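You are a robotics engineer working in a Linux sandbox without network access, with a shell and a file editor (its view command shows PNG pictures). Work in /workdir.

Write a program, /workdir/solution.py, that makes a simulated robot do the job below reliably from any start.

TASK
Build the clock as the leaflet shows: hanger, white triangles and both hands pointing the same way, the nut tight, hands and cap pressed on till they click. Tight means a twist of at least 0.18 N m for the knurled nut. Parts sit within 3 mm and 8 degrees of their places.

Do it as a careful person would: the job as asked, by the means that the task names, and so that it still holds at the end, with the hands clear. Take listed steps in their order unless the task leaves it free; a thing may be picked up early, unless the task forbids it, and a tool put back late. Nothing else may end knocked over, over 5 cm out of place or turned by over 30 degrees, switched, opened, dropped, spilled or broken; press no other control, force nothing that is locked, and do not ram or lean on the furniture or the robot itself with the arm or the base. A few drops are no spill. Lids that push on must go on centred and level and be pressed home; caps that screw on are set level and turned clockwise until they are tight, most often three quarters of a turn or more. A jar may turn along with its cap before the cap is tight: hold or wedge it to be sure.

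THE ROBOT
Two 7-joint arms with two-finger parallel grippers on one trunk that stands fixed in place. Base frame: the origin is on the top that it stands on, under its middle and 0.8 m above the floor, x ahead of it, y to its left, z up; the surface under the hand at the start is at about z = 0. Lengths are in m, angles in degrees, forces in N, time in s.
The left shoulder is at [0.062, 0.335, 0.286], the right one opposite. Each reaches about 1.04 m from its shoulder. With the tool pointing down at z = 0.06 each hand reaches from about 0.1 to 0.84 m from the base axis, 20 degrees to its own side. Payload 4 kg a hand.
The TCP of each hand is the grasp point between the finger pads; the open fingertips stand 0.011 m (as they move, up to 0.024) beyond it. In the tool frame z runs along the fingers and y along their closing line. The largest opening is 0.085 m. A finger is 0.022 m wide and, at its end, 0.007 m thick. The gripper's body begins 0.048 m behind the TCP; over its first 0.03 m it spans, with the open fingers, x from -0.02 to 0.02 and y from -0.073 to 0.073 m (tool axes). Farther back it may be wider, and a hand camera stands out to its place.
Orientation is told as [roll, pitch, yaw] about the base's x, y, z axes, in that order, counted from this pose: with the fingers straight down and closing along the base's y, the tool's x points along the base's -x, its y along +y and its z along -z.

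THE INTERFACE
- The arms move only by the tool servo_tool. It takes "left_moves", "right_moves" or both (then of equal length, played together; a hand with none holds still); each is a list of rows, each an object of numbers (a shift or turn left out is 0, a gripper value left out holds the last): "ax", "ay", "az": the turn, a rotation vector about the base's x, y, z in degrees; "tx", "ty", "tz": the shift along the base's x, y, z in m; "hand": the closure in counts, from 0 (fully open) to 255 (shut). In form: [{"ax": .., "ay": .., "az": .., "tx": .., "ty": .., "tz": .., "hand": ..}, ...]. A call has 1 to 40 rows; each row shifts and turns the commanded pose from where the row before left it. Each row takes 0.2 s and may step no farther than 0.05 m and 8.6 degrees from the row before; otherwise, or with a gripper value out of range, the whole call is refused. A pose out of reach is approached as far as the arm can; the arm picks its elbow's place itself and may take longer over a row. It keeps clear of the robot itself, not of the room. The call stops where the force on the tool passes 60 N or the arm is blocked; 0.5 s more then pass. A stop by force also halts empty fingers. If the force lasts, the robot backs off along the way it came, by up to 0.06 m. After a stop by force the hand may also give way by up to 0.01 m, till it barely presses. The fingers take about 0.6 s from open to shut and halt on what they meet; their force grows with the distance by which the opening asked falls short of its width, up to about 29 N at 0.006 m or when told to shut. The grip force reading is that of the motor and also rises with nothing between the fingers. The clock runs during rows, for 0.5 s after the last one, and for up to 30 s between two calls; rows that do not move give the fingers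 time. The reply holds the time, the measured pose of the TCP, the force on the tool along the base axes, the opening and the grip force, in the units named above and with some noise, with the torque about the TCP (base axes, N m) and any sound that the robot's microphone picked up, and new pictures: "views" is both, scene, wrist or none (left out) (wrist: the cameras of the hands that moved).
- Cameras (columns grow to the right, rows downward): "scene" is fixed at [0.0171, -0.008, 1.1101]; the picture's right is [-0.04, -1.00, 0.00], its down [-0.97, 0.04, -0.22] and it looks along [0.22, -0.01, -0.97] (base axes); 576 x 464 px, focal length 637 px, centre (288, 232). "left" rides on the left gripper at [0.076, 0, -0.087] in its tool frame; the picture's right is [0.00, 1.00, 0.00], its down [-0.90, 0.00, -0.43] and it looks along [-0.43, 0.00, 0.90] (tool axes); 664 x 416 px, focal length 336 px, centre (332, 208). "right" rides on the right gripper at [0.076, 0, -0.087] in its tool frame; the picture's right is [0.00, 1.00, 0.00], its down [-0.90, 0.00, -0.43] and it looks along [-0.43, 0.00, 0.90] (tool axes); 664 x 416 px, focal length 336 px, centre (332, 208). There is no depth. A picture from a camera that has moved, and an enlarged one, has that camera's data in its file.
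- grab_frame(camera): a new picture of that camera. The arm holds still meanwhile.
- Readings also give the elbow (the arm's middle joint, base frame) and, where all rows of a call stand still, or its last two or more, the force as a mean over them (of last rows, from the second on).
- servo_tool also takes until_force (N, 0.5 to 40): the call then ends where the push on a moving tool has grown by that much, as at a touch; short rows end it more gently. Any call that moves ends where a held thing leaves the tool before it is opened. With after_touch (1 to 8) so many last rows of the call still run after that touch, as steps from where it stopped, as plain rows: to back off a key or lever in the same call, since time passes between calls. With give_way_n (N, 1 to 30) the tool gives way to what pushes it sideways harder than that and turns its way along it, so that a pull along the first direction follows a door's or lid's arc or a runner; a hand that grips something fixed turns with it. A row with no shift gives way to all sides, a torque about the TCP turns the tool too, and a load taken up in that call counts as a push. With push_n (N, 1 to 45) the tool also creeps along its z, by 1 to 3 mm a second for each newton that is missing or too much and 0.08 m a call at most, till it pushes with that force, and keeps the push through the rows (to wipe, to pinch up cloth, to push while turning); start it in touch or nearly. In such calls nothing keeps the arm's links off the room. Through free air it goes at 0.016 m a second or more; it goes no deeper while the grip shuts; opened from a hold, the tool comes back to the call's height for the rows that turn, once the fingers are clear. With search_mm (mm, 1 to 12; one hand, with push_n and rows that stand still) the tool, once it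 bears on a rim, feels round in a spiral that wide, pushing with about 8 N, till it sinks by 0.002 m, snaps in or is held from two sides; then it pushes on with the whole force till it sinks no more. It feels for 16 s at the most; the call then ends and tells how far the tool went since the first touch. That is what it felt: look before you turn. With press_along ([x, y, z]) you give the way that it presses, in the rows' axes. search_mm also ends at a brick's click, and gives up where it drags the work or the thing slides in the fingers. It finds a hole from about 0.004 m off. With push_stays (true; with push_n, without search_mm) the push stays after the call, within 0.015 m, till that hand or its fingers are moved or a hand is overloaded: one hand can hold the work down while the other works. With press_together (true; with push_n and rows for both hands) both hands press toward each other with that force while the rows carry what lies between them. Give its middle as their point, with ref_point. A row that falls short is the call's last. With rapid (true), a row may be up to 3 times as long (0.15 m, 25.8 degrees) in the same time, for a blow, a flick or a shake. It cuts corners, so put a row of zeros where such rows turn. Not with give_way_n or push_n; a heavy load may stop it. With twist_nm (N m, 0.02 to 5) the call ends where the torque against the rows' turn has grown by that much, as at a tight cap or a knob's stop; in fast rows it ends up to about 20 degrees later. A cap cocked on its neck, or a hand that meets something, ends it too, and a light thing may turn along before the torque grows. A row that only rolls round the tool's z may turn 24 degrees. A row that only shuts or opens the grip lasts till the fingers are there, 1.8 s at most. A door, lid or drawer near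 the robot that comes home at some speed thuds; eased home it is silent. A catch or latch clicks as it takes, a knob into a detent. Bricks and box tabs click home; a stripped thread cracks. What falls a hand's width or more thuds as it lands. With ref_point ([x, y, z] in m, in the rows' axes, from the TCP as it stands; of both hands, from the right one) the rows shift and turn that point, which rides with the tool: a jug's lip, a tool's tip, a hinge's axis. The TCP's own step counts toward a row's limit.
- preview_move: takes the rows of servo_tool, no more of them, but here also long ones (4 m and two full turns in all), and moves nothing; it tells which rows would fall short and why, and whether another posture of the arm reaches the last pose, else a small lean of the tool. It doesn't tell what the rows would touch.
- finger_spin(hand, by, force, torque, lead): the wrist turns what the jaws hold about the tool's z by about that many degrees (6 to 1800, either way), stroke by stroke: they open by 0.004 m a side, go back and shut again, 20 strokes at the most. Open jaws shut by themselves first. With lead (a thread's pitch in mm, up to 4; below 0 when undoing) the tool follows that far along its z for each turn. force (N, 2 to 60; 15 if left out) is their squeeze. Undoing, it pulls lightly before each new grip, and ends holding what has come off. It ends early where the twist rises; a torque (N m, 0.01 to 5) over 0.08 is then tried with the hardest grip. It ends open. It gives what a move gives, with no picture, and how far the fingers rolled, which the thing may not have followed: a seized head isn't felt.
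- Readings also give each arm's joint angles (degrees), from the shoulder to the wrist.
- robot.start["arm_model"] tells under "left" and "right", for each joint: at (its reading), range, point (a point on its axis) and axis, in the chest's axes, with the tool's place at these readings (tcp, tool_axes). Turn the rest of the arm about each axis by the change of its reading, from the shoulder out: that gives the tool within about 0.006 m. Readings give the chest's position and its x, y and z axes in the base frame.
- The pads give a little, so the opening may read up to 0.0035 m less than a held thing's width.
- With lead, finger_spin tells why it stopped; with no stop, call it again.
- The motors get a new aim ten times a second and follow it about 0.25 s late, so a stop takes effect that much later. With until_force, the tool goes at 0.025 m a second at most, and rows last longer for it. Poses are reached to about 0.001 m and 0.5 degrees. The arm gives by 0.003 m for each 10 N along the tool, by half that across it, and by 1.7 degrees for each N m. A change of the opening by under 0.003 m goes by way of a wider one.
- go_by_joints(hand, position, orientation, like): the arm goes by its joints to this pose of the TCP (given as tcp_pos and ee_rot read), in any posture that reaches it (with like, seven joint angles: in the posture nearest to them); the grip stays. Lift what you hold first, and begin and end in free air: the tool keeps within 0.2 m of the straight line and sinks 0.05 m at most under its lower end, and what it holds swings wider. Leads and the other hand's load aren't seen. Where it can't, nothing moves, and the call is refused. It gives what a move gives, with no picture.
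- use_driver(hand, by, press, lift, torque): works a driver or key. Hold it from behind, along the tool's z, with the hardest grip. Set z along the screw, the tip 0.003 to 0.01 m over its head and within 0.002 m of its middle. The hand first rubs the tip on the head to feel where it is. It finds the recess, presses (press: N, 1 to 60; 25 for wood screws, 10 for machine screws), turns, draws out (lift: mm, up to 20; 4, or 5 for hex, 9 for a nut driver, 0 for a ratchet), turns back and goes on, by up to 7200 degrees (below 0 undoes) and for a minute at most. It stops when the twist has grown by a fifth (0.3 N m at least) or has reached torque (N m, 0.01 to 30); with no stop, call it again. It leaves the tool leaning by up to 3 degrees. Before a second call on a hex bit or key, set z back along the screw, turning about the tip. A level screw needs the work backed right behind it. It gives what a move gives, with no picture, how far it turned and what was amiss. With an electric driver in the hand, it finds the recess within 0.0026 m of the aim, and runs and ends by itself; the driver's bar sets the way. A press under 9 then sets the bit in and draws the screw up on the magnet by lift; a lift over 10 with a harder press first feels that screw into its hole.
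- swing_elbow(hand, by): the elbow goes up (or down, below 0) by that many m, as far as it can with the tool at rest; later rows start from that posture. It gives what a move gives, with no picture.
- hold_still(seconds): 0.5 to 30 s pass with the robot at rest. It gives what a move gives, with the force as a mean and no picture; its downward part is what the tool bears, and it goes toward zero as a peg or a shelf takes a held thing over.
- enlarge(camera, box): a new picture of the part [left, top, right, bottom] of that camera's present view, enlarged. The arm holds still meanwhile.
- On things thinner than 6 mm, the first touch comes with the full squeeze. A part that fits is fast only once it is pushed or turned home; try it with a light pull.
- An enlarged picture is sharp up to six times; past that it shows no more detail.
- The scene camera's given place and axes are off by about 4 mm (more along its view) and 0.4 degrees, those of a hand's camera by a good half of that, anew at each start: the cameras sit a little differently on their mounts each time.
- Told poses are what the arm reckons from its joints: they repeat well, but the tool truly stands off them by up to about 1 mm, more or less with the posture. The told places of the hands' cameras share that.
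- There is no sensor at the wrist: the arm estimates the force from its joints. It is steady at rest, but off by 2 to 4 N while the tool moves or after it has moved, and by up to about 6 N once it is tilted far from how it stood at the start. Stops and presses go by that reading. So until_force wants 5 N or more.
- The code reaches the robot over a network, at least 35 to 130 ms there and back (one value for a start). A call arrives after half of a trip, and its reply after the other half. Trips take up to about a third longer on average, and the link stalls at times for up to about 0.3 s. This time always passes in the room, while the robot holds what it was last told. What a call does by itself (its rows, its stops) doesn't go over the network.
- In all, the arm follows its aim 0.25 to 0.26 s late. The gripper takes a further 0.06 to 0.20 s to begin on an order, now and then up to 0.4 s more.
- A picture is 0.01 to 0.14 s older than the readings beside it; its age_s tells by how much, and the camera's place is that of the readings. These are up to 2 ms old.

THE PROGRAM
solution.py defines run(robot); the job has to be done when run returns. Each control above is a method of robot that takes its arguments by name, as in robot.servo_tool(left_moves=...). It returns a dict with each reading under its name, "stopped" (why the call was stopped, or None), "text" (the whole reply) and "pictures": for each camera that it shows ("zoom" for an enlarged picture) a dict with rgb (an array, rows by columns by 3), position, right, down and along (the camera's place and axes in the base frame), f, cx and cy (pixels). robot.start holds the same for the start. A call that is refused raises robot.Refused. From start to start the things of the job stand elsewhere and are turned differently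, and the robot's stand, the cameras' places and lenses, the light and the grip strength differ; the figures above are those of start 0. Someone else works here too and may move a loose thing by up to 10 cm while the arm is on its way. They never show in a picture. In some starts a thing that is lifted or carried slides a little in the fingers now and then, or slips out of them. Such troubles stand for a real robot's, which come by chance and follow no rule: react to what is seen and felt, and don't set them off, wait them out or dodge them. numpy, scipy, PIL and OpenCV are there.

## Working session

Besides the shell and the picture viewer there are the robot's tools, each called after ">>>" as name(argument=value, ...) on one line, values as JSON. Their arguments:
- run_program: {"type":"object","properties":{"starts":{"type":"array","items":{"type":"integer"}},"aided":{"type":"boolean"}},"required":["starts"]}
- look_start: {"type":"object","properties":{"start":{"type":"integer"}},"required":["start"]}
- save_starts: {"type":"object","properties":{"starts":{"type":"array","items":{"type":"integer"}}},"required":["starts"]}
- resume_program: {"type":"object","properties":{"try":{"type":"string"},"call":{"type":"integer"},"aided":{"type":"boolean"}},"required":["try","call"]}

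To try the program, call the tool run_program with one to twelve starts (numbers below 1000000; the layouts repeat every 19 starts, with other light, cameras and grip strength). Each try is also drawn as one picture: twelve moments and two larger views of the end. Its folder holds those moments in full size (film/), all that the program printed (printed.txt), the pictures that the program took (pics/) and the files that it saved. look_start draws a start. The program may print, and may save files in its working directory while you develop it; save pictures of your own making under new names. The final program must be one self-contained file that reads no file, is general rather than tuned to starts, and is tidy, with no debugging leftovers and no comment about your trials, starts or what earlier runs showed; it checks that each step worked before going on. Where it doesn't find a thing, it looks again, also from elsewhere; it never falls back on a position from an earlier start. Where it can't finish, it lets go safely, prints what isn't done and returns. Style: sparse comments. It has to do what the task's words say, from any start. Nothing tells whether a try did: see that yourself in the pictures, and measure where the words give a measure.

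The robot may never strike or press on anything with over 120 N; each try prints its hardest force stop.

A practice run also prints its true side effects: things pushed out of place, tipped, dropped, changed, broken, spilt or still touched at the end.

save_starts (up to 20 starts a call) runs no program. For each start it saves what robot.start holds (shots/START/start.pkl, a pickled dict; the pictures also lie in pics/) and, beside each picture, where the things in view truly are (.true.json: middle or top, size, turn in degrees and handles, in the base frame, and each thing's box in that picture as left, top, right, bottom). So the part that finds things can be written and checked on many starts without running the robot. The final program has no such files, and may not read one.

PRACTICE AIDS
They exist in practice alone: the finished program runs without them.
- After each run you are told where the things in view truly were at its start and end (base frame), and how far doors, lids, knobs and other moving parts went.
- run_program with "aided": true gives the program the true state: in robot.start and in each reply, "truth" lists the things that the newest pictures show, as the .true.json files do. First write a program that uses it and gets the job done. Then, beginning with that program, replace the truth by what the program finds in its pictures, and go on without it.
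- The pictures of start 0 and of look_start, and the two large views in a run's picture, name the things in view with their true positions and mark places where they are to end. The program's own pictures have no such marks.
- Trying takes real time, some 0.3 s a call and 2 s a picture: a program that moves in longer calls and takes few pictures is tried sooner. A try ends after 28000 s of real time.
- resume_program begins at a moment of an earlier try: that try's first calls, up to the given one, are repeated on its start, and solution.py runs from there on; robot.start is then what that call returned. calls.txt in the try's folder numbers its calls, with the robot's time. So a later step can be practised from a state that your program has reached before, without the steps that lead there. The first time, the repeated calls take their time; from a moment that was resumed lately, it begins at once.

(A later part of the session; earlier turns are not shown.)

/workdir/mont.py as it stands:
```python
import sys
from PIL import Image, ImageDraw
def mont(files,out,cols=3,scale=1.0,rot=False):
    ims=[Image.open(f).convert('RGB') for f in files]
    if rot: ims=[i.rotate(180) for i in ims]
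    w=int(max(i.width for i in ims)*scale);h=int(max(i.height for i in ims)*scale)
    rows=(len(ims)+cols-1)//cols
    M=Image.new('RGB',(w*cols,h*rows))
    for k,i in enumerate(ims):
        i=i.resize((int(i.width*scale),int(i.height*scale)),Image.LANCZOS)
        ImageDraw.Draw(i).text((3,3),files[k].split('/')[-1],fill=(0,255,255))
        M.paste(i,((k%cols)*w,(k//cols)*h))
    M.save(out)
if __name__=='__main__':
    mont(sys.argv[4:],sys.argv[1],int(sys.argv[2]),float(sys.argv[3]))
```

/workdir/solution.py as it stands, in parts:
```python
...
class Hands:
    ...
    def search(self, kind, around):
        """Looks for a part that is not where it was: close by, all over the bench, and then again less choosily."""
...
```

View /workdir/runs/041_start177/film.png

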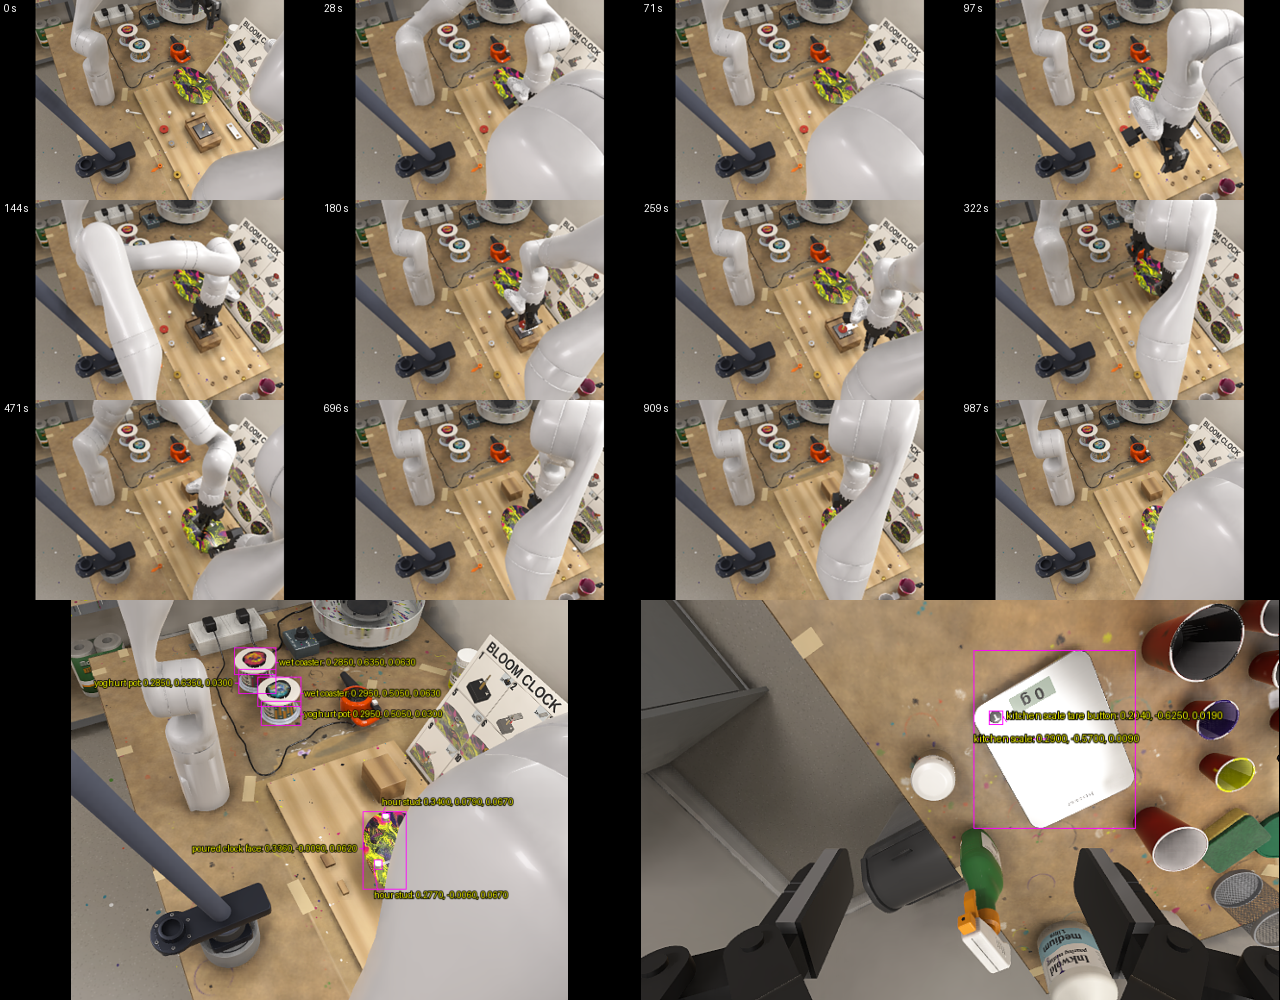

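```bash
cd /workdir && python mont.py v/m.png 3 0.75 runs/041_start167/pics/{733,743,761}_zoom.png runs/041_start168/pics/{550,560,575}_zoom.png runs/041_start169/pics/{564,574,591}_zoom.png runs/041_start177/pics/{588,598,615}_zoom.png; python mont.py v/m2.png 2 1 runs/041_start{167,168,177,178}/pics/$(true)*_zoom.png 2>/dev/null >/dev/null; for s in 164 166 167 168 169 170 174 177 178 179 190 191; do ls runs/041_start$s/pics/*_zoom.png | tail -5 | head -1; done > v/l.txt; python mont.py v/m2.png 3 0.75 $(cat v/l.txt)
```

```text
(no output)
```

View /workdir/v/m.png

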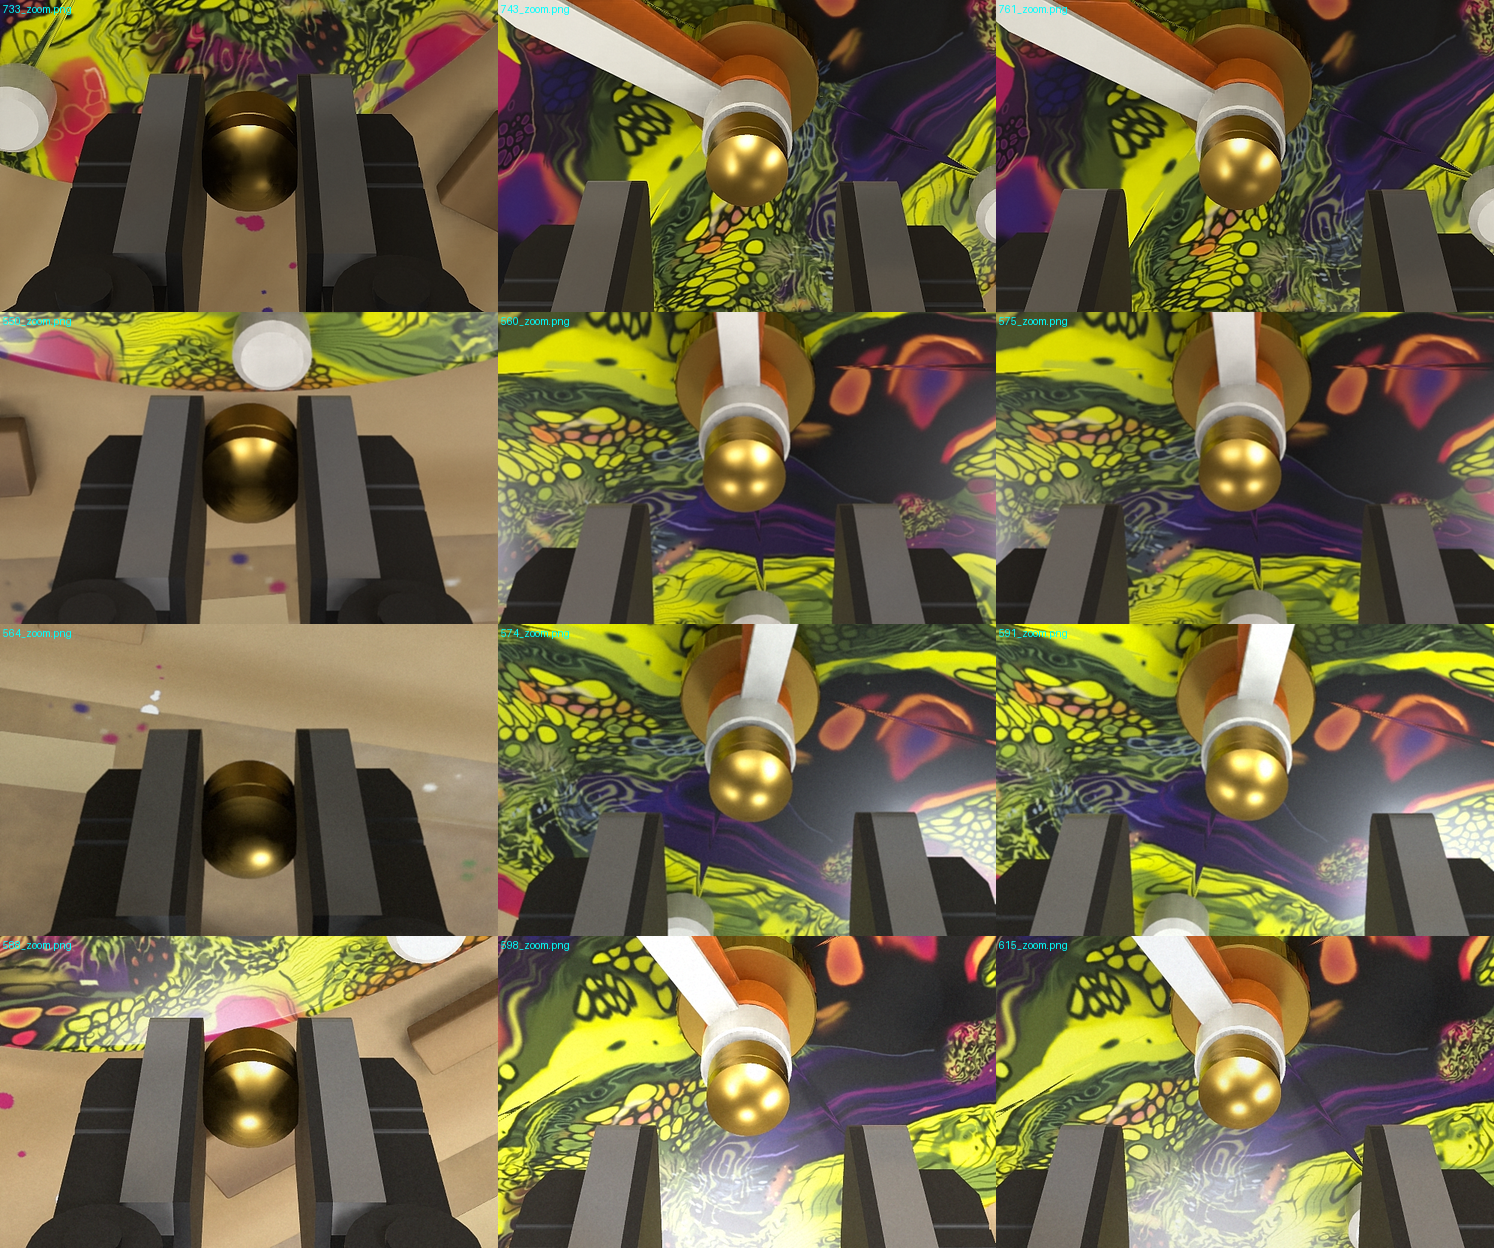

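View /workdir/v/m2.png

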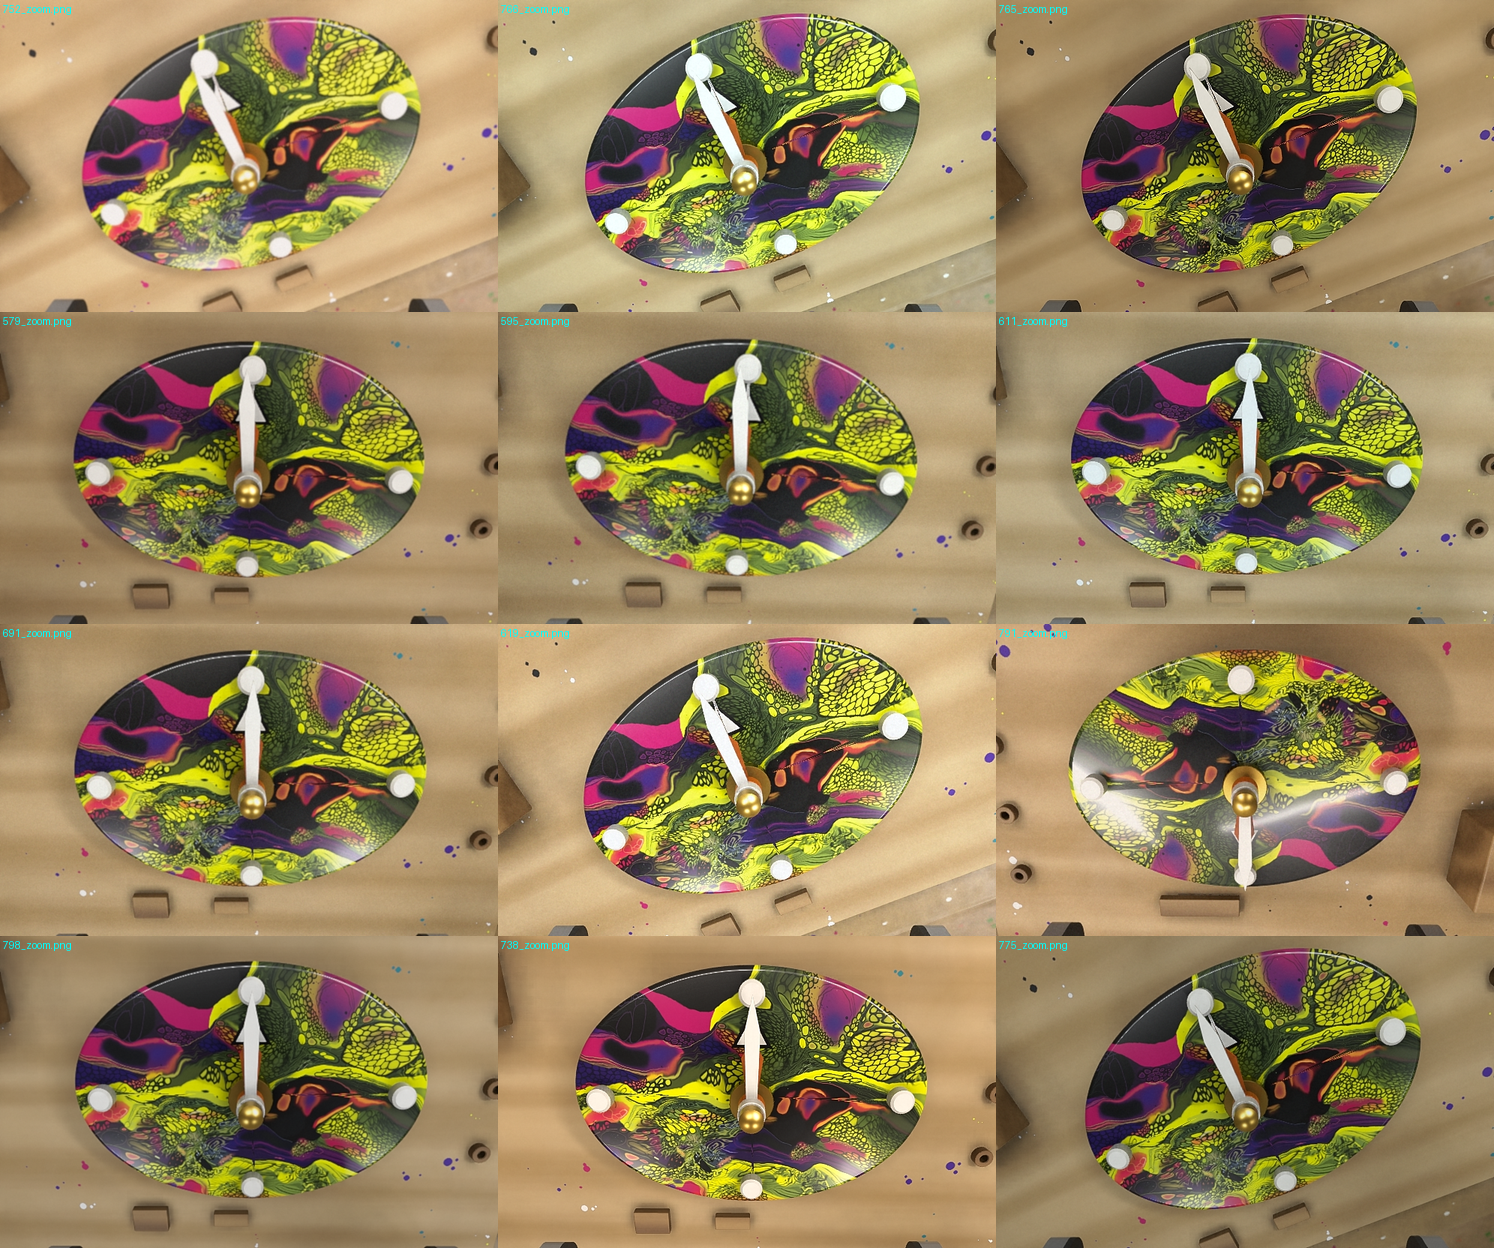

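```bash
cd /workdir && cat src/c_arm.py | sed -n '1,266p' | awk '/^class Link|^def row|def line|def shift|def follow|^def creep|def set_gap|def trim|def touch_down/{p=1} /def postures|def forward|def look|def can_|def swing|def stir_down|^def finger|^def gripper|^class Arm/{p=0} p'
```

```text
class Link:
    """The line to the robot; keeps the newest readings."""

    def __init__(self, robot):
        self.robot = robot
        self.readings = dict(robot.start)
        self.sounds = []

    def call(self, name, **arguments):
        reply = getattr(self.robot, name)(**arguments)
        if name != 'preview_move':
            self.readings.update(reply)
            self.sounds += re.findall(r'heard: ([^;\n]*)', reply['text'])
            if reply['stopped']: print('   stop', name, reply['stopped'][:110])  #dbg
        return reply

    def move_together(self, targets, step=.04, **options):
        """Straight lines for one or both arms; targets maps each arm to its place and orientation."""
        shifts = {arm: np.r_[p - arm.aim, turn_between(arm.aim_R, R)] for arm, (p, R) in targets.items()}
        for arm in targets:
            arm.parked = False
        n = max(max(math.ceil(norm(s[:3]) / step), math.ceil(norm(s[3:]) / 8), 1) for s in shifts.values())
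        for first in range(0, n, 39):
            count = min(39, n - first)
            still = [{}] if first + count == n and not options else []
            reply = self.call('servo_tool', **options, **{
                arm.name + '_moves': [row(s / n)] * count + still for arm, s in shifts.items()})
            if reply['stopped'] or 'out of reach' in reply['text']:
                if not reply['stopped']: print('   OOR', re.findall(r'.{0,70}out of reach.{0,200}', reply['text']), [a.q for a in targets])  #dbg
                for arm, s in shifts.items():
                    way = unit(s[:3])
                    on_line = "row's line" in (reply['stopped'] or '')
                    arm.aim = arm.aim + way * (way @ (arm.p - arm.aim)) if on_line else arm.p
                    arm.aim_R = arm.aim_R if on_line and norm(s[3:]) < .1 else arm.R
                return False, reply
        for arm, (p, R) in targets.items():
            arm.aim, arm.aim_R = np.array(p, float), R
        return True, reply


def row(shift):
    return dict(zip(('tx', 'ty', 'tz', 'ax', 'ay', 'az'), map(float, shift)))


    def trim(self):
        """In free air: takes the aim to be near where the tool is, so that the next move makes up for the error."""
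        self.aim = self.aim + .7 * (self.p - self.aim)

    def line(self, p, R=None, step=.04, **options):
        R = self.aim_R if R is None else R
        return self.link.move_together({self: (p, R)}, step, **options)[0]

    def shift(self, by, **options):
        return self.line(self.aim + by, **options)

    def follow(self, poses):
        """Runs through the poses without stopping."""
        rows, p, R = [], self.aim, self.aim_R
        for pose in poses:
            shift = np.r_[pose.p - p, turn_between(R, pose.R)]
            n = max(math.ceil(norm(shift[:3]) / .04), math.ceil(norm(shift[3:]) / 8), 1)
            rows += [row(shift / n)] * n
            p, R = pose.p, pose.R
        self.parked = False
        for first in range(0, len(rows), 40):
            reply = self.link.call('servo_tool', **{self.name + '_moves': rows[first:first + 40]})
            if reply['stopped'] or 'out of reach' in reply['text']:
                print('   follow', re.findall(r'.{60}out of reach.{100}', reply['text']))  #dbg
                self.sync()
                return False
        self.aim, self.aim_R = p, R
        return True

    def set_gap(self, gap):
        self.link.call('servo_tool', **{self.name + '_moves': [{'hand': counts(gap)}]})

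    def touch_down(self, by, force=6, expected=math.inf, step=.002):
        """Moves on until something is met; True if it was. The force estimate wanders,
        so a touch short of the expected way counts only when it is felt twice at one place."""
        start, end, reached = self.aim, self.aim + by, -1
        for _ in range(4):
            if self.line(end, step=step, until_force=force):
                return False
            before, reached = reached, (self.p - start) @ unit(by)
            if reached > min(expected, norm(by) - .001) or reached < before + .0007:
                break
        return True

def creep(targets, way=-Z, steps=(.006, .003, 0)):
    """Brings each arm to its pose in short steps along a way, taking out the error as it goes; False if held up."""
    for back in steps:
        aims = {arm: (pose.p - way * back, pose.R) for arm, pose in targets.items()}
        arrived = next(iter(targets)).link.move_together(aims)[0]
        if not arrived or any((arm.aim - arm.p) @ way > .0022 for arm in targets):
            print('   creep held', back, [(arm.aim - arm.p) * 1e3 for arm in targets], [arm.force for arm in targets])  #dbg
            return False
        for arm in targets:
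            arm.trim()
    return True


def taper(x0, x1, inner, outer0, outer1, near, far, step):
    """Points on a box that widens in y from near to far, which count back from the fingertips."""
    ticks = [np.linspace(0, 1, math.ceil(size / step) + 1) for size in (x1 - x0, outer1 - inner, far - near)]
    grid = np.stack(np.meshgrid(*ticks), -1).reshape(-1, 3)
    u, v, w = grid[(grid % 1 == 0).any(1)].T
    return np.c_[x0 + u * (x1 - x0), inner + v * (outer0 + w * (outer1 - outer0) - inner), -near - w * (far - near)]


@cache
```

```bash
cd /workdir && cat > x_cap.py <<'E'
import numpy as np, re
def run(robot):
    s = robot.start
    name = min(('left', 'right'), key=lambda n: s[n + '_tcp_pos'][2])
    def show(tag, r):
        print(tag, r['clock'], r[name + '_tcp_pos'], r[name + '_ee_rot'], 'F', r[name + '_ft_force'], r[name + '_finger_gap'], (r['stopped'] or '')[:60], re.findall(r'heard[^\n]*', r['text']))
        for t in r.get('truth', []):
            if re.search('cap|minute', str(t.get('name'))): print('     ', t['name'], t['centre'], t['yaw'], t['tilt'], t['foot_top_z'])
    def go(tag, rows, **o):
        r = robot.servo_tool(**{name + '_moves': rows}, **o); show(tag, r); return r
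    show('start', s)
    go('home1', [{'tz': -.006 / 7}] * 7 + [{}])
    for d in (3, 5, 7): go(f'home{d}', [{'tz': -.002 / 3}] * 3 + [{}])
    go('ease', [{'tz': .012 / 13}] * 13 + [{}])
    r = go('up', [{'tz': .012}, {}])
    go('open', [{'hand': 180}])
    r = go('down', [{'tz': (.1225 - r[name + '_tcp_pos'][2]) / 4}] * 4 + [{}])
    go('grip', [{'hand': 228}])
    for i in range(3): go('pull', [{'tz': .0007}, {}])
    go('open', [{'hand': 180}])
    go('up', [{'tz': .01}] * 3 + [{}])
E
cp x_cap.py solution.py
```

```text
(no output)
```

>>> resume_program(try="041_start168", call=519, aided=true)

```text
start 168: the program ran to its end; ended at 1042 s after 14 calls; force stops 0; side effects: none; picture: runs/042_start168/film.png
truly, at the start (base frame, m): clock hanger middle [0.453, 0.005, 0.018], turned 0.0 degrees; rubber washer middle [0.217, 0.12, 0.019], turned -90.0 degrees; poured clock face middle [0.4, 0.24, 0.062], turned -90.0 degrees; steel washer middle [0.217, 0.055, 0.018], turned -90.0 degrees; hour stud middle [0.138, -0.118, 0.008], turned 124.0 degrees; hour stud middle [0.172, -0.026, 0.008], turned 111.0 degrees; hour stud middle [0.141, 0.025, 0.008], turned -172.0 degrees; hour stud middle [0.239, -0.181, 0.008], turned -150.0 degrees; knurled nut middle [0.099, 0.097, 0.005], turned -162.0 degrees; hour hand middle [0.318, 0.379, 0.005], turned -119.0 degrees; minute hand middle [0.237, 0.221, 0.014], turned -24.0 degrees; centre cap middle [0.193, 0.248, 0.015], turned -107.0 degrees; clock movement middle [0.335, 0.04, 0.07], turned -90.0 degrees; blower switch middle [0.49, 0.445, 0.043], slid to 0.0 (shut 0.0, open 0.009); mini blower middle [0.463, 0.494, 0.024], turned -90.0 degrees; clock kit board middle [0.335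, 0.09, 0.03], turned -90.0 degrees
truly, at the end (base frame, m): poured clock face middle [0.334, 0.039, 0.062], turned -91.0 degrees; hour stud middle [0.335, 0.126, 0.067], turned 165.0 degrees; hour stud middle [0.392, 0.037, 0.067], turned 155.0 degrees; hour stud middle [0.275, 0.04, 0.067], turned -158.0 degrees; hour stud middle [0.332, -0.05, 0.067], turned -150.0 degrees; knurled nut middle [0.334, 0.039, 0.071], turned 31.0 degrees; hour hand middle [0.35, 0.039, 0.082], turned -90.0 degrees; minute hand middle [0.361, 0.04, 0.093], turned -89.0 degrees; centre cap middle [0.334, 0.039, 0.105], turned -116.0 degrees; clock kit board middle [0.335, 0.09, 0.03], turned -90.0 degrees; clock leaflet middle [0.595, 0.1, 0.133], turned -90.0 degrees; cup of white paint middle [0.328, -0.236, 0.024], turned -50.0 degrees; spare paint cup middle [0.257, -0.239, 0.024], turned -90.0 degrees; wet coaster middle [0.285, 0.685, 0.063], turned 70.0 degrees; wet coaster middle [0.295, 0.555, 0.063], turned 110.0 degrees; yoghurt pot middle [0.285, 0.685, 0.03], turned 30.0 degrees
truly, parts that move: blower switch slides from 0 (shut) to 9 (open) mm: 0 at the start, 0 to 0 on the way, 0 at the end
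7.6 [0.3324, 0.0401, 0.1336] [-0.2, 0.0, 176.7] F [-0.7, -2.6, 12.5] 0.0  []
      minute hand [0.36, 0.04, 0.093] -90.0 0 [0.088, 0.098]
      centre cap [0.334, 0.04, 0.104] -117.0 0 [0.099, 0.11]
home7 1029.0 [0.3325, 0.0403, 0.1336] [-0.2, 0.0, 176.7] F [-2.1, -4.4, 16.0] 0.0  []
      minute hand [0.361, 0.04, 0.093] -90.0 0 [0.088, 0.098]
      centre cap [0.334, 0.04, 0.104] -117.0 0 [0.099, 0.11]
ease 1032.3 [0.3318, 0.0401, 0.137] [0.0, -0.2, 176.7] F [-0.2, 0.0, -0.3] 0.0  []
      minute hand [0.361, 0.04, 0.093] -90.0 0 [0.088, 0.098]
      centre cap [0.334, 0.04, 0.105] -117.0 0 [0.099, 0.11]
up 1033.2 [0.3315, 0.0394, 0.1492] [0.0, -0.2, 176.7] F [-1.2, 0.4, -1.2] 0.0  []
      minute hand [0.361, 0.04, 0.093] -90.0 0 [0.088, 0.098]
      centre cap [0.334, 0.04, 0.105] -117.0 0 [0.099, 0.11]
open 1034.4 [0.3315, 0.0395, 0.1492] [0.0, -0.2, 176.7] F [-0.7, 0.0, -1.1] 0.0248  []
      minute hand [0.361, 0.04, 0.093] -90.0 0 [0.088, 0.098]
      centre cap [0.334, 0.04, 0.105] -117.0 0 [0.099, 0.11]
down 1035.9 [0.332, 0.0397, 0.1216] [0.0, -0.2, 176.7] F [-0.4, -0.6, 0.6] 0.0248  []
      minute hand [0.361, 0.04, 0.093] -90.0 0 [0.088, 0.098]
      centre cap [0.334, 0.04, 0.105] -117.0 0 [0.099, 0.11]
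grip 1036.9 [0.332, 0.0397, 0.1223] [0.0, -0.2, 176.7] F [-0.6, -1.9, 0.9] 0.0128  []
      minute hand [0.361, 0.04, 0.093] -90.0 0 [0.088, 0.098]
      centre cap [0.334, 0.039, 0.105] -117.0 0 [0.099, 0.11]
pull 1037.8 [0.332, 0.0397, 0.1223] [0.0, -0.2, 176.7] F [-1.0, -2.0, 0.7] 0.0128  []
      minute hand [0.361, 0.04, 0.093] -90.0 0 [0.088, 0.098]
      centre cap [0.334, 0.039, 0.105] -117.0 0 [0.099, 0.11]
pull 1038.8 [0.3318, 0.0393, 0.1224] [0.1, -0.2, 176.6] F [-0.7, -0.2, -1.3] 0.0128  []
      minute hand [0.36, 0.039, 0.093] -90.0 0 [0.088, 0.098]
      centre cap [0.334, 0.039, 0.105] -117.0 0 [0.099, 0.11]
pull 1039.7 [0.3319, 0.0395, 0.1236] [0.1, -0.2, 176.7] F [-0.1, -0.2, -1.6] 0.0128  []
      minute hand [0.36, 0.04, 0.094] -89.0 0 [0.089, 0.099]
      centre cap [0.334, 0.039, 0.105] -116.0 0 [0.1, 0.111]
open 1040.8 [0.3319, 0.0397, 0.1244] [0.0, -0.2, 176.6] F [0.0, -0.8, -0.3] 0.0248  []
      minute hand [0.361, 0.04, 0.093] -89.0 0 [0.088, 0.098]
      centre cap [0.334, 0.039, 0.105] -116.0 0 [0.099, 0.11]
up 1042.2 [0.3321, 0.0398, 0.1548] [0.0, -0.2, 176.6] F [-1.0, -0.8, 0.0] 0.0248  []
      minute hand [0.361, 0.04, 0.093] -89.0 0 [0.088, 0.098]
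      centre cap [0.334, 0.039, 0.105] -116.0 0 [0.099, 0.11]
```

```bash
cd /workdir && cp final_041.py solution.py; cat runs/042*/printed.txt
```

```text
start 1022.8 [0.3318, 0.0394, 0.1383] [0.0, -0.2, 176.7] F [-0.4, -0.7, -0.6] 0.0  []
      minute hand [0.36, 0.039, 0.093] -90.0 0 [0.088, 0.098]
      centre cap [0.334, 0.04, 0.105] -117.0 0 [0.099, 0.11]
home1 1024.9 [0.3323, 0.0399, 0.1338] [0.0, -0.1, 176.7] F [1.1, -0.9, 4.9] 0.0  []
      minute hand [0.36, 0.04, 0.093] -90.0 0 [0.088, 0.098]
      centre cap [0.334, 0.04, 0.104] -117.0 0 [0.099, 0.11]
home3 1026.3 [0.3323, 0.0399, 0.1337] [-0.1, 0.0, 176.7] F [0.8, -2.4, 7.7] 0.0  []
      minute hand [0.36, 0.04, 0.093] -90.0 0 [0.088, 0.098]
      centre cap [0.334, 0.04, 0.104] -117.0 0 [0.099, 0.11]
home5 1027.6 [0.3324, 0.0401, 0.1336] [-0.2, 0.0, 176.7] F [-0.7, -2.6, 12.5] 0.0  []
      minute hand [0.36, 0.04, 0.093] -90.0 0 [0.088, 0.098]
      centre cap [0.334, 0.04, 0.104] -117.0 0 [0.099, 0.11]
home7 1029.0 [0.3325, 0.0403, 0.1336] [-0.2, 0.0, 176.7] F [-2.1, -4.4, 16.0] 0.0  []
      minute hand [0.361, 0.04, 0.093] -90.0 0 [0.088, 0.098]
      centre cap [0.334, 0.04, 0.104] -117.0 0 [0.099, 0.11]
ease 1032.3 [0.3318, 0.0401, 0.137] [0.0, -0.2, 176.7] F [-0.2, 0.0, -0.3] 0.0  []
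      minute hand [0.361, 0.04, 0.093] -90.0 0 [0.088, 0.098]
      centre cap [0.334, 0.04, 0.105] -117.0 0 [0.099, 0.11]
up 1033.2 [0.3315, 0.0394, 0.1492] [0.0, -0.2, 176.7] F [-1.2, 0.4, -1.2] 0.0  []
      minute hand [0.361, 0.04, 0.093] -90.0 0 [0.088, 0.098]
      centre cap [0.334, 0.04, 0.105] -117.0 0 [0.099, 0.11]
open 1034.4 [0.3315, 0.0395, 0.1492] [0.0, -0.2, 176.7] F [-0.7, 0.0, -1.1] 0.0248  []
      minute hand [0.361, 0.04, 0.093] -90.0 0 [0.088, 0.098]
      centre cap [0.334, 0.04, 0.105] -117.0 0 [0.099, 0.11]
down 1035.9 [0.332, 0.0397, 0.1216] [0.0, -0.2, 176.7] F [-0.4, -0.6, 0.6] 0.0248  []
      minute hand [0.361, 0.04, 0.093] -90.0 0 [0.088, 0.098]
      centre cap [0.334, 0.04, 0.105] -117.0 0 [0.099, 0.11]
grip 1036.9 [0.332, 0.0397, 0.1223] [0.0, -0.2, 176.7] F [-0.6, -1.9, 0.9] 0.0128  []
      minute hand [0.361, 0.04, 0.093] -90.0 0 [0.088, 0.098]
      centre cap [0.334, 0.039, 0.105] -117.0 0 [0.099, 0.11]
pull 1037.8 [0.332, 0.0397, 0.1223] [0.0, -0.2, 176.7] F [-1.0, -2.0, 0.7] 0.0128  []
      minute hand [0.361, 0.04, 0.093] -90.0 0 [0.088, 0.098]
      centre cap [0.334, 0.039, 0.105] -117.0 0 [0.099, 0.11]
pull 1038.8 [0.3318, 0.0393, 0.1224] [0.1, -0.2, 176.6] F [-0.7, -0.2, -1.3] 0.0128  []
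      minute hand [0.36, 0.039, 0.093] -90.0 0 [0.088, 0.098]
      centre cap [0.334, 0.039, 0.105] -117.0 0 [0.099, 0.11]
pull 1039.7 [0.3319, 0.0395, 0.1236] [0.1, -0.2, 176.7] F [-0.1, -0.2, -1.6] 0.0128  []
      minute hand [0.36, 0.04, 0.094] -89.0 0 [0.089, 0.099]
      centre cap [0.334, 0.039, 0.105] -116.0 0 [0.1, 0.111]
open 1040.8 [0.3319, 0.0397, 0.1244] [0.0, -0.2, 176.6] F [0.0, -0.8, -0.3] 0.0248  []
      minute hand [0.361, 0.04, 0.093] -89.0 0 [0.088, 0.098]
      centre cap [0.334, 0.039, 0.105] -116.0 0 [0.099, 0.11]
up 1042.2 [0.3321, 0.0398, 0.1548] [0.0, -0.2, 176.6] F [-1.0, -0.8, 0.0] 0.0248  []
      minute hand [0.361, 0.04, 0.093] -89.0 0 [0.088, 0.098]
      centre cap [0.334, 0.039, 0.105] -116.0 0 [0.099, 0.11]
```

```bash
cd /workdir && python - <<'E'
s=open('x_cap.py').read()
s=s.replace("'cap|minute'","'cap|minute|face|movement'").replace("for i in range(3): go('pull', [{'tz': .0007}, {}])\n    go('open', [{'hand': 180}])\n    go('up', [{'tz': .01}] * 3 + [{}])","for i in range(4): go('pull', [{'tz': .001}] * 2 + [{}])")
open('solution.py','w').write(s)
E
tail -4 solution.py
```

```text
    go('open', [{'hand': 180}])
    r = go('down', [{'tz': (.1225 - r[name + '_tcp_pos'][2]) / 4}] * 4 + [{}])
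    go('grip', [{'hand': 228}])
    for i in range(4): go('pull', [{'tz': .001}] * 2 + [{}])
```

>>> resume_program(try="041_start168", call=519, aided=true)

```text
start 168: the program ran to its end; ended at 1041 s after 13 calls; force stops 0; side effects: ck cap is still touched; picture: runs/043_start168/film.png
truly, at the start (base frame, m): clock hanger middle [0.453, 0.005, 0.018], turned 0.0 degrees; rubber washer middle [0.217, 0.12, 0.019], turned -90.0 degrees; poured clock face middle [0.4, 0.24, 0.062], turned -90.0 degrees; steel washer middle [0.217, 0.055, 0.018], turned -90.0 degrees; hour stud middle [0.138, -0.118, 0.008], turned 124.0 degrees; hour stud middle [0.172, -0.026, 0.008], turned 111.0 degrees; hour stud middle [0.141, 0.025, 0.008], turned -172.0 degrees; hour stud middle [0.239, -0.181, 0.008], turned -150.0 degrees; knurled nut middle [0.099, 0.097, 0.005], turned -162.0 degrees; hour hand middle [0.318, 0.379, 0.005], turned -119.0 degrees; minute hand middle [0.237, 0.221, 0.014], turned -24.0 degrees; centre cap middle [0.193, 0.248, 0.015], turned -107.0 degrees; clock movement middle [0.335, 0.04, 0.07], turned -90.0 degrees; blower switch middle [0.49, 0.445, 0.043], slid to 0.0 (shut 0.0, open 0.009); mini blower middle [0.463, 0.494, 0.024], turned -90.0 degrees; clock kit board middle [0.335, 0.09, 0.03], turned -90.0 degrees
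truly, at the end (base frame, m): poured clock face middle [0.334, 0.039, 0.07], turned -91.0 degrees; hour stud middle [0.335, 0.126, 0.076], turned 165.0 degrees; hour stud middle [0.392, 0.037, 0.076], turned 155.0 degrees; hour stud middle [0.275, 0.04, 0.075], turned -158.0 degrees; hour stud middle [0.332, -0.05, 0.074], turned -150.0 degrees; knurled nut middle [0.334, 0.039, 0.079], turned 31.0 degrees; hour hand middle [0.35, 0.039, 0.091], turned -90.0 degrees; minute hand middle [0.36, 0.04, 0.101], turned -89.0 degrees; centre cap middle [0.334, 0.039, 0.113], turned -116.0 degrees; clock kit board middle [0.335, 0.09, 0.03], turned -90.0 degrees; clock leaflet middle [0.595, 0.1, 0.133], turned -90.0 degrees; cup of white paint middle [0.328, -0.236, 0.024], turned -50.0 degrees; spare paint cup middle [0.257, -0.239, 0.024], turned -90.0 degrees; wet coaster middle [0.285, 0.685, 0.063], turned 70.0 degrees; wet coaster middle [0.295, 0.555, 0.063], turned 110.0 degrees; yoghurt pot middle [0.285, 0.685, 0.03], turned 30.0 degrees
truly, parts that move: blower switch slides from 0 (shut) to 9 (open) mm: 0 at the start, 0 to 0 on the way, 0 at the end
se 1032.3 [0.3318, 0.0401, 0.137] [0.0, -0.2, 176.7] F [-0.2, 0.0, -0.3] 0.0  []
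      poured clock face [0.334, 0.039, 0.062] -92.0 0 [0.059, 0.065]
      minute hand [0.361, 0.04, 0.093] -90.0 0 [0.088, 0.098]
      centre cap [0.334, 0.04, 0.105] -117.0 0 [0.099, 0.11]
up 1033.2 [0.3315, 0.0394, 0.1492] [0.0, -0.2, 176.7] F [-1.2, 0.4, -1.2] 0.0  []
      poured clock face [0.334, 0.039, 0.062] -92.0 0 [0.059, 0.065]
      minute hand [0.361, 0.04, 0.093] -90.0 0 [0.088, 0.098]
      centre cap [0.334, 0.04, 0.105] -117.0 0 [0.099, 0.11]
open 1034.4 [0.3315, 0.0395, 0.1492] [0.0, -0.2, 176.7] F [-0.7, 0.0, -1.1] 0.0248  []
      poured clock face [0.334, 0.039, 0.062] -92.0 0 [0.059, 0.065]
      minute hand [0.361, 0.04, 0.093] -90.0 0 [0.088, 0.098]
      centre cap [0.334, 0.04, 0.105] -117.0 0 [0.099, 0.11]
down 1035.9 [0.332, 0.0397, 0.1216] [0.0, -0.2, 176.7] F [-0.4, -0.6, 0.6] 0.0248  []
      poured clock face [0.334, 0.039, 0.062] -92.0 0 [0.059, 0.065]
      minute hand [0.361, 0.04, 0.093] -90.0 0 [0.088, 0.098]
      centre cap [0.334, 0.04, 0.105] -117.0 0 [0.099, 0.11]
grip 1036.9 [0.332, 0.0397, 0.1223] [0.0, -0.2, 176.7] F [-0.6, -1.9, 0.9] 0.0128  []
      poured clock face [0.334, 0.039, 0.062] -92.0 0 [0.059, 0.065]
      minute hand [0.361, 0.04, 0.093] -90.0 0 [0.088, 0.098]
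      centre cap [0.334, 0.039, 0.105] -117.0 0 [0.099, 0.11]
pull 1038.0 [0.3315, 0.0392, 0.1237] [0.1, -0.3, 176.7] F [-0.5, 0.3, -3.1] 0.0128  []
      poured clock face [0.333, 0.038, 0.063] -92.0 0 [0.06, 0.066]
      minute hand [0.36, 0.039, 0.094] -90.0 0 [0.089, 0.099]
      centre cap [0.334, 0.039, 0.106] -117.0 0 [0.1, 0.111]
pull 1039.2 [0.3318, 0.0394, 0.1261] [0.1, -0.3, 176.7] F [0.4, 0.8, -3.6] 0.0128  []
      poured clock face [0.334, 0.038, 0.065] -91.0 1 [0.061, 0.069]
      minute hand [0.36, 0.039, 0.096] -89.0 1 [0.091, 0.101]
      centre cap [0.334, 0.039, 0.108] -116.0 1 [0.102, 0.113]
pull 1040.3 [0.3318, 0.0394, 0.1278] [0.1, -0.3, 176.6] F [0.2, 0.1, -2.7] 0.0128  []
      poured clock face [0.334, 0.038, 0.067] -91.0 1 [0.063, 0.071]
      minute hand [0.36, 0.039, 0.098] -89.0 1 [0.093, 0.103]
      centre cap [0.334, 0.039, 0.11] -116.0 1 [0.104, 0.115]
pull 1041.4 [0.3319, 0.0393, 0.131] [0.1, -0.3, 176.6] F [-1.2, -0.2, -4.8] 0.0128  []
      poured clock face [0.334, 0.039, 0.07] -91.0 1 [0.065, 0.074]
      minute hand [0.361, 0.04, 0.101] -89.0 1 [0.096, 0.106]
      centre cap [0.334, 0.039, 0.113] -116.0 1 [0.107, 0.118]
```

```bash
cd /workdir && cp final_041.py solution.py; grep -A30 '^grip' runs/043*/printed.txt
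```

```text
grip 1036.9 [0.332, 0.0397, 0.1223] [0.0, -0.2, 176.7] F [-0.6, -1.9, 0.9] 0.0128  []
      poured clock face [0.334, 0.039, 0.062] -92.0 0 [0.059, 0.065]
      minute hand [0.361, 0.04, 0.093] -90.0 0 [0.088, 0.098]
      centre cap [0.334, 0.039, 0.105] -117.0 0 [0.099, 0.11]
pull 1038.0 [0.3315, 0.0392, 0.1237] [0.1, -0.3, 176.7] F [-0.5, 0.3, -3.1] 0.0128  []
      poured clock face [0.333, 0.038, 0.063] -92.0 0 [0.06, 0.066]
      minute hand [0.36, 0.039, 0.094] -90.0 0 [0.089, 0.099]
      centre cap [0.334, 0.039, 0.106] -117.0 0 [0.1, 0.111]
pull 1039.2 [0.3318, 0.0394, 0.1261] [0.1, -0.3, 176.7] F [0.4, 0.8, -3.6] 0.0128  []
      poured clock face [0.334, 0.038, 0.065] -91.0 1 [0.061, 0.069]
      minute hand [0.36, 0.039, 0.096] -89.0 1 [0.091, 0.101]
      centre cap [0.334, 0.039, 0.108] -116.0 1 [0.102, 0.113]
pull 1040.3 [0.3318, 0.0394, 0.1278] [0.1, -0.3, 176.6] F [0.2, 0.1, -2.7] 0.0128  []
      poured clock face [0.334, 0.038, 0.067] -91.0 1 [0.063, 0.071]
      minute hand [0.36, 0.039, 0.098] -89.0 1 [0.093, 0.103]
      centre cap [0.334, 0.039, 0.11] -116.0 1 [0.104, 0.115]
pull 1041.4 [0.3319, 0.0393, 0.131] [0.1, -0.3, 176.6] F [-1.2, -0.2, -4.8] 0.0128  []
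      poured clock face [0.334, 0.039, 0.07] -91.0 1 [0.065, 0.074]
      minute hand [0.361, 0.04, 0.101] -89.0 1 [0.096, 0.106]
      centre cap [0.334, 0.039, 0.113] -116.0 1 [0.107, 0.118]
```

```bash
cd /workdir && cmp solution.py runs/041_start191/solution.py && echo same; sed -n 1,30p solution.py; grep -n "#" solution.py; grep -niE "dbg|debug|open\(|pickle|truth|trial|earlier run|os\.|sleep" solution.py; python lint.py solution.py
```

```text
same
"""Builds the poured-paint clock of the leaflet with two arms and their hand cameras."""
import copy
import math
import re
from collections import namedtuple
from contextlib import suppress
from dataclasses import dataclass, field
from functools import cache, cached_property
from itertools import product

import cv2
import numpy as np
from scipy import ndimage
from scipy.optimize import least_squares
from scipy.spatial.transform import Rotation

X, Y, Z = np.eye(3)
DOWN = np.diag([-1.0, 1.0, -1.0])


class Failed(Exception):
    """A step could not be done."""


# ---------------------------------------------------------------- geometry

def vec(*values):
    return np.array(values, float)


25:# ---------------------------------------------------------------- geometry
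90:# ---------------------------------------------------------------- shapes, and finding them in pictures
435:# ---------------------------------------------------------------- the kit
447:    area: tuple  # of its patch of colour, mm2
450:    grip: tuple  # the heights between which the pads can take it
451:    tips: float  # the height that the fingertips go down to
621:# ---------------------------------------------------------------- the arms
881:# ---------------------------------------------------------------- what stands on the bench
1062:# ---------------------------------------------------------------- choosing a grip
1112:        risks = hub * ((spin % 45 != 22.5) + (not 90 < spin < 270))  # off the hub's flats, blade behind the fingers
1263:            if kind is STUD and 20 < tilt < 110:  # it will be taken again from the side of its head
1272:# ---------------------------------------------------------------- moving about, looking and handling
1305:    # moving
1367:    # looking
1552:        margin = .15 if kind is STEEL else .04  # tipped the other way, a plain ring looks much the same
1566:    # handling
1636:        least = arm.least_gap if square_on or kind.thin else narrowest - .002  # less is a pinch on the rim
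1748:# ---------------------------------------------------------------- the job
1785:    # getting to know the bench
1855:    # putting parts in their places
1954:            down = threaded if kind is STUD else short < .0025  # a push on a stud would tip the clock
2117:    # the face
2233:    # the nut
undefined set()
unused {'run'} set()
self attrs unknown set()
long []
```

```bash
cd /workdir && python - <<'E'
import ast
t=ast.parse(open('solution.py').read())
for n in ast.walk(t):
    if isinstance(n,(ast.FunctionDef,ast.ClassDef)) and ast.get_docstring(n) and n.lineno<900: print(n.lineno,n.name,':',ast.get_docstring(n).replace('\n',' '))
# variables assigned but never read
for f in ast.walk(t):
    if isinstance(f,ast.FunctionDef):
        st={x.id for x in ast.walk(f) if isinstance(x,ast.Name) and isinstance(x.ctx,ast.Store)}
        ld={x.id for x in ast.walk(f) if isinstance(x,ast.Name) and isinstance(x.ctx,ast.Load)}
        if st-ld-{'_'}: print('UNUSED',f.name,st-ld-{'_'})
E
```

```text
21 Failed : A step could not be done.
59 align : The shortest turn that takes direction u to direction v.
65 tool : Fingers down. A positive lean tips the tool about its closing line so that its camera rises.
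78 tip_length : How far the fingertips stand beyond the TCP.
123 outline : Edge samples along a counter-clockwise polygon (mm), as rows of place, span and two face normals.
139 skyline : The outer edge of a slab: its lower edge on the side that faces the eye, its upper edge on the other.
146 Shape : A turned body, given as (radius, height) in mm from the bottom up, with a bore and flat outlines.
196 View : A picture and its camera; mount is how the camera sits off its told place, in its own axes.
329 sweep : Slides each pose over the picture, by up to radius; returns (score, pose) at the best shift of each. cover: for each pixel, what a square mm is worth if the shape covers it.
364 refine : Pulls the shape onto the pictures' edges. leeway: how free it is along (mm) and about (degrees) frame's axes.
395 rate : support: the share of the shape's edges that the pictures bear out. gain: the length of picture edge that the shape accounts for, less something for its edges that aren't there.
413 calibrate : The camera's mount, and the upright shape's pose, that make the views agree. poses: its fit in each view.
442 Kind : A sort of part. Its origin is the bottom of its axis, and a blade or strap runs along its x.
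511 face_patch : The stud hole and the nearest stretch of the face's rim, with the hole as origin.
517 shaft_above : What still shows of the shaft when parts are stacked on it up to a height.
528 blobs : Places of the patches of a colour whose area (mm2) and extent (m) lie within bounds. alone: the share of a patch's surroundings that must be bare wood.
557 unlike : Leaves out each thing whose axis points nearly the same way as that of one before it.
566 shaft_end : Of the hanger's two holes the smaller one goes over the shaft.
576 identify : The likely poses, the best first, of a part whose middle or hub lies within radius of a place. last: how it lay before.
614 triangulate : Fits a part to this picture and an earlier one, which settles how far off it is and which way it leans.
623 Link : The line to the robot; keeps the newest readings.
840 creep : Brings each arm to its pose in short steps along a way, taking out the error as it goes; False if held up.
852 taper : Points on a box that widens in y from near to far, which count back from the fingertips.
872 gripper : Points on the hand, its camera and its wrist in the tool's axes, and the room that each should have.
884 Solid : A box, or if round an upright oval cylinder.
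166 edges : Places and spans of the edges that an eye at this place, in the shape's own axes, can see.
218 scale : Pixels to the metre at a place.
233 hide_behind : Leaves out the pixels where one of the solids stands before whatever lies at a height.
241 tones : Colours on a scale where an edge in shadow counts nearly as much as one in light.
246 tint : How much redder and bluer than green each pixel is.
272 trace : The shape's edges in this picture: its points, their pixels, directions and lengths in mm.
287 match : For each edge point the likeliest edge of the picture within reach pixels.
308 directions : A shrunken picture of edge strength times (cos, sin) of twice the edge's angle.
462 plainest : Of the poses that look the same, the one that is turned least.
638 move_together : Straight lines for one or both arms; targets maps each arm to its place and orientation.
694 bracket : The camera's told pose in the tool's axes. The first sample is taken before the arm has come to rest.
705 trim : In free air: takes the aim to be near where the tool is, so that the next move makes up for the error.
718 postures : Joint angles that reach a pose, as (strain, angles), the easiest first.
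752 follow : Runs through the poses without stopping.
797 touch_down : Moves on until something is met; True if it was. The force estimate wanders, so a touch short of the expected way counts only when it is felt twice at one place.
809 stir_down : Sinks slowly while circling, so that a part resting on a rim finds its way in; False if it was held up.
820 look : A picture from the hand's camera; given a place, enlarged to show about span metres round it.
898 screens : For each point, whether the solid stands between it and an eye.
```

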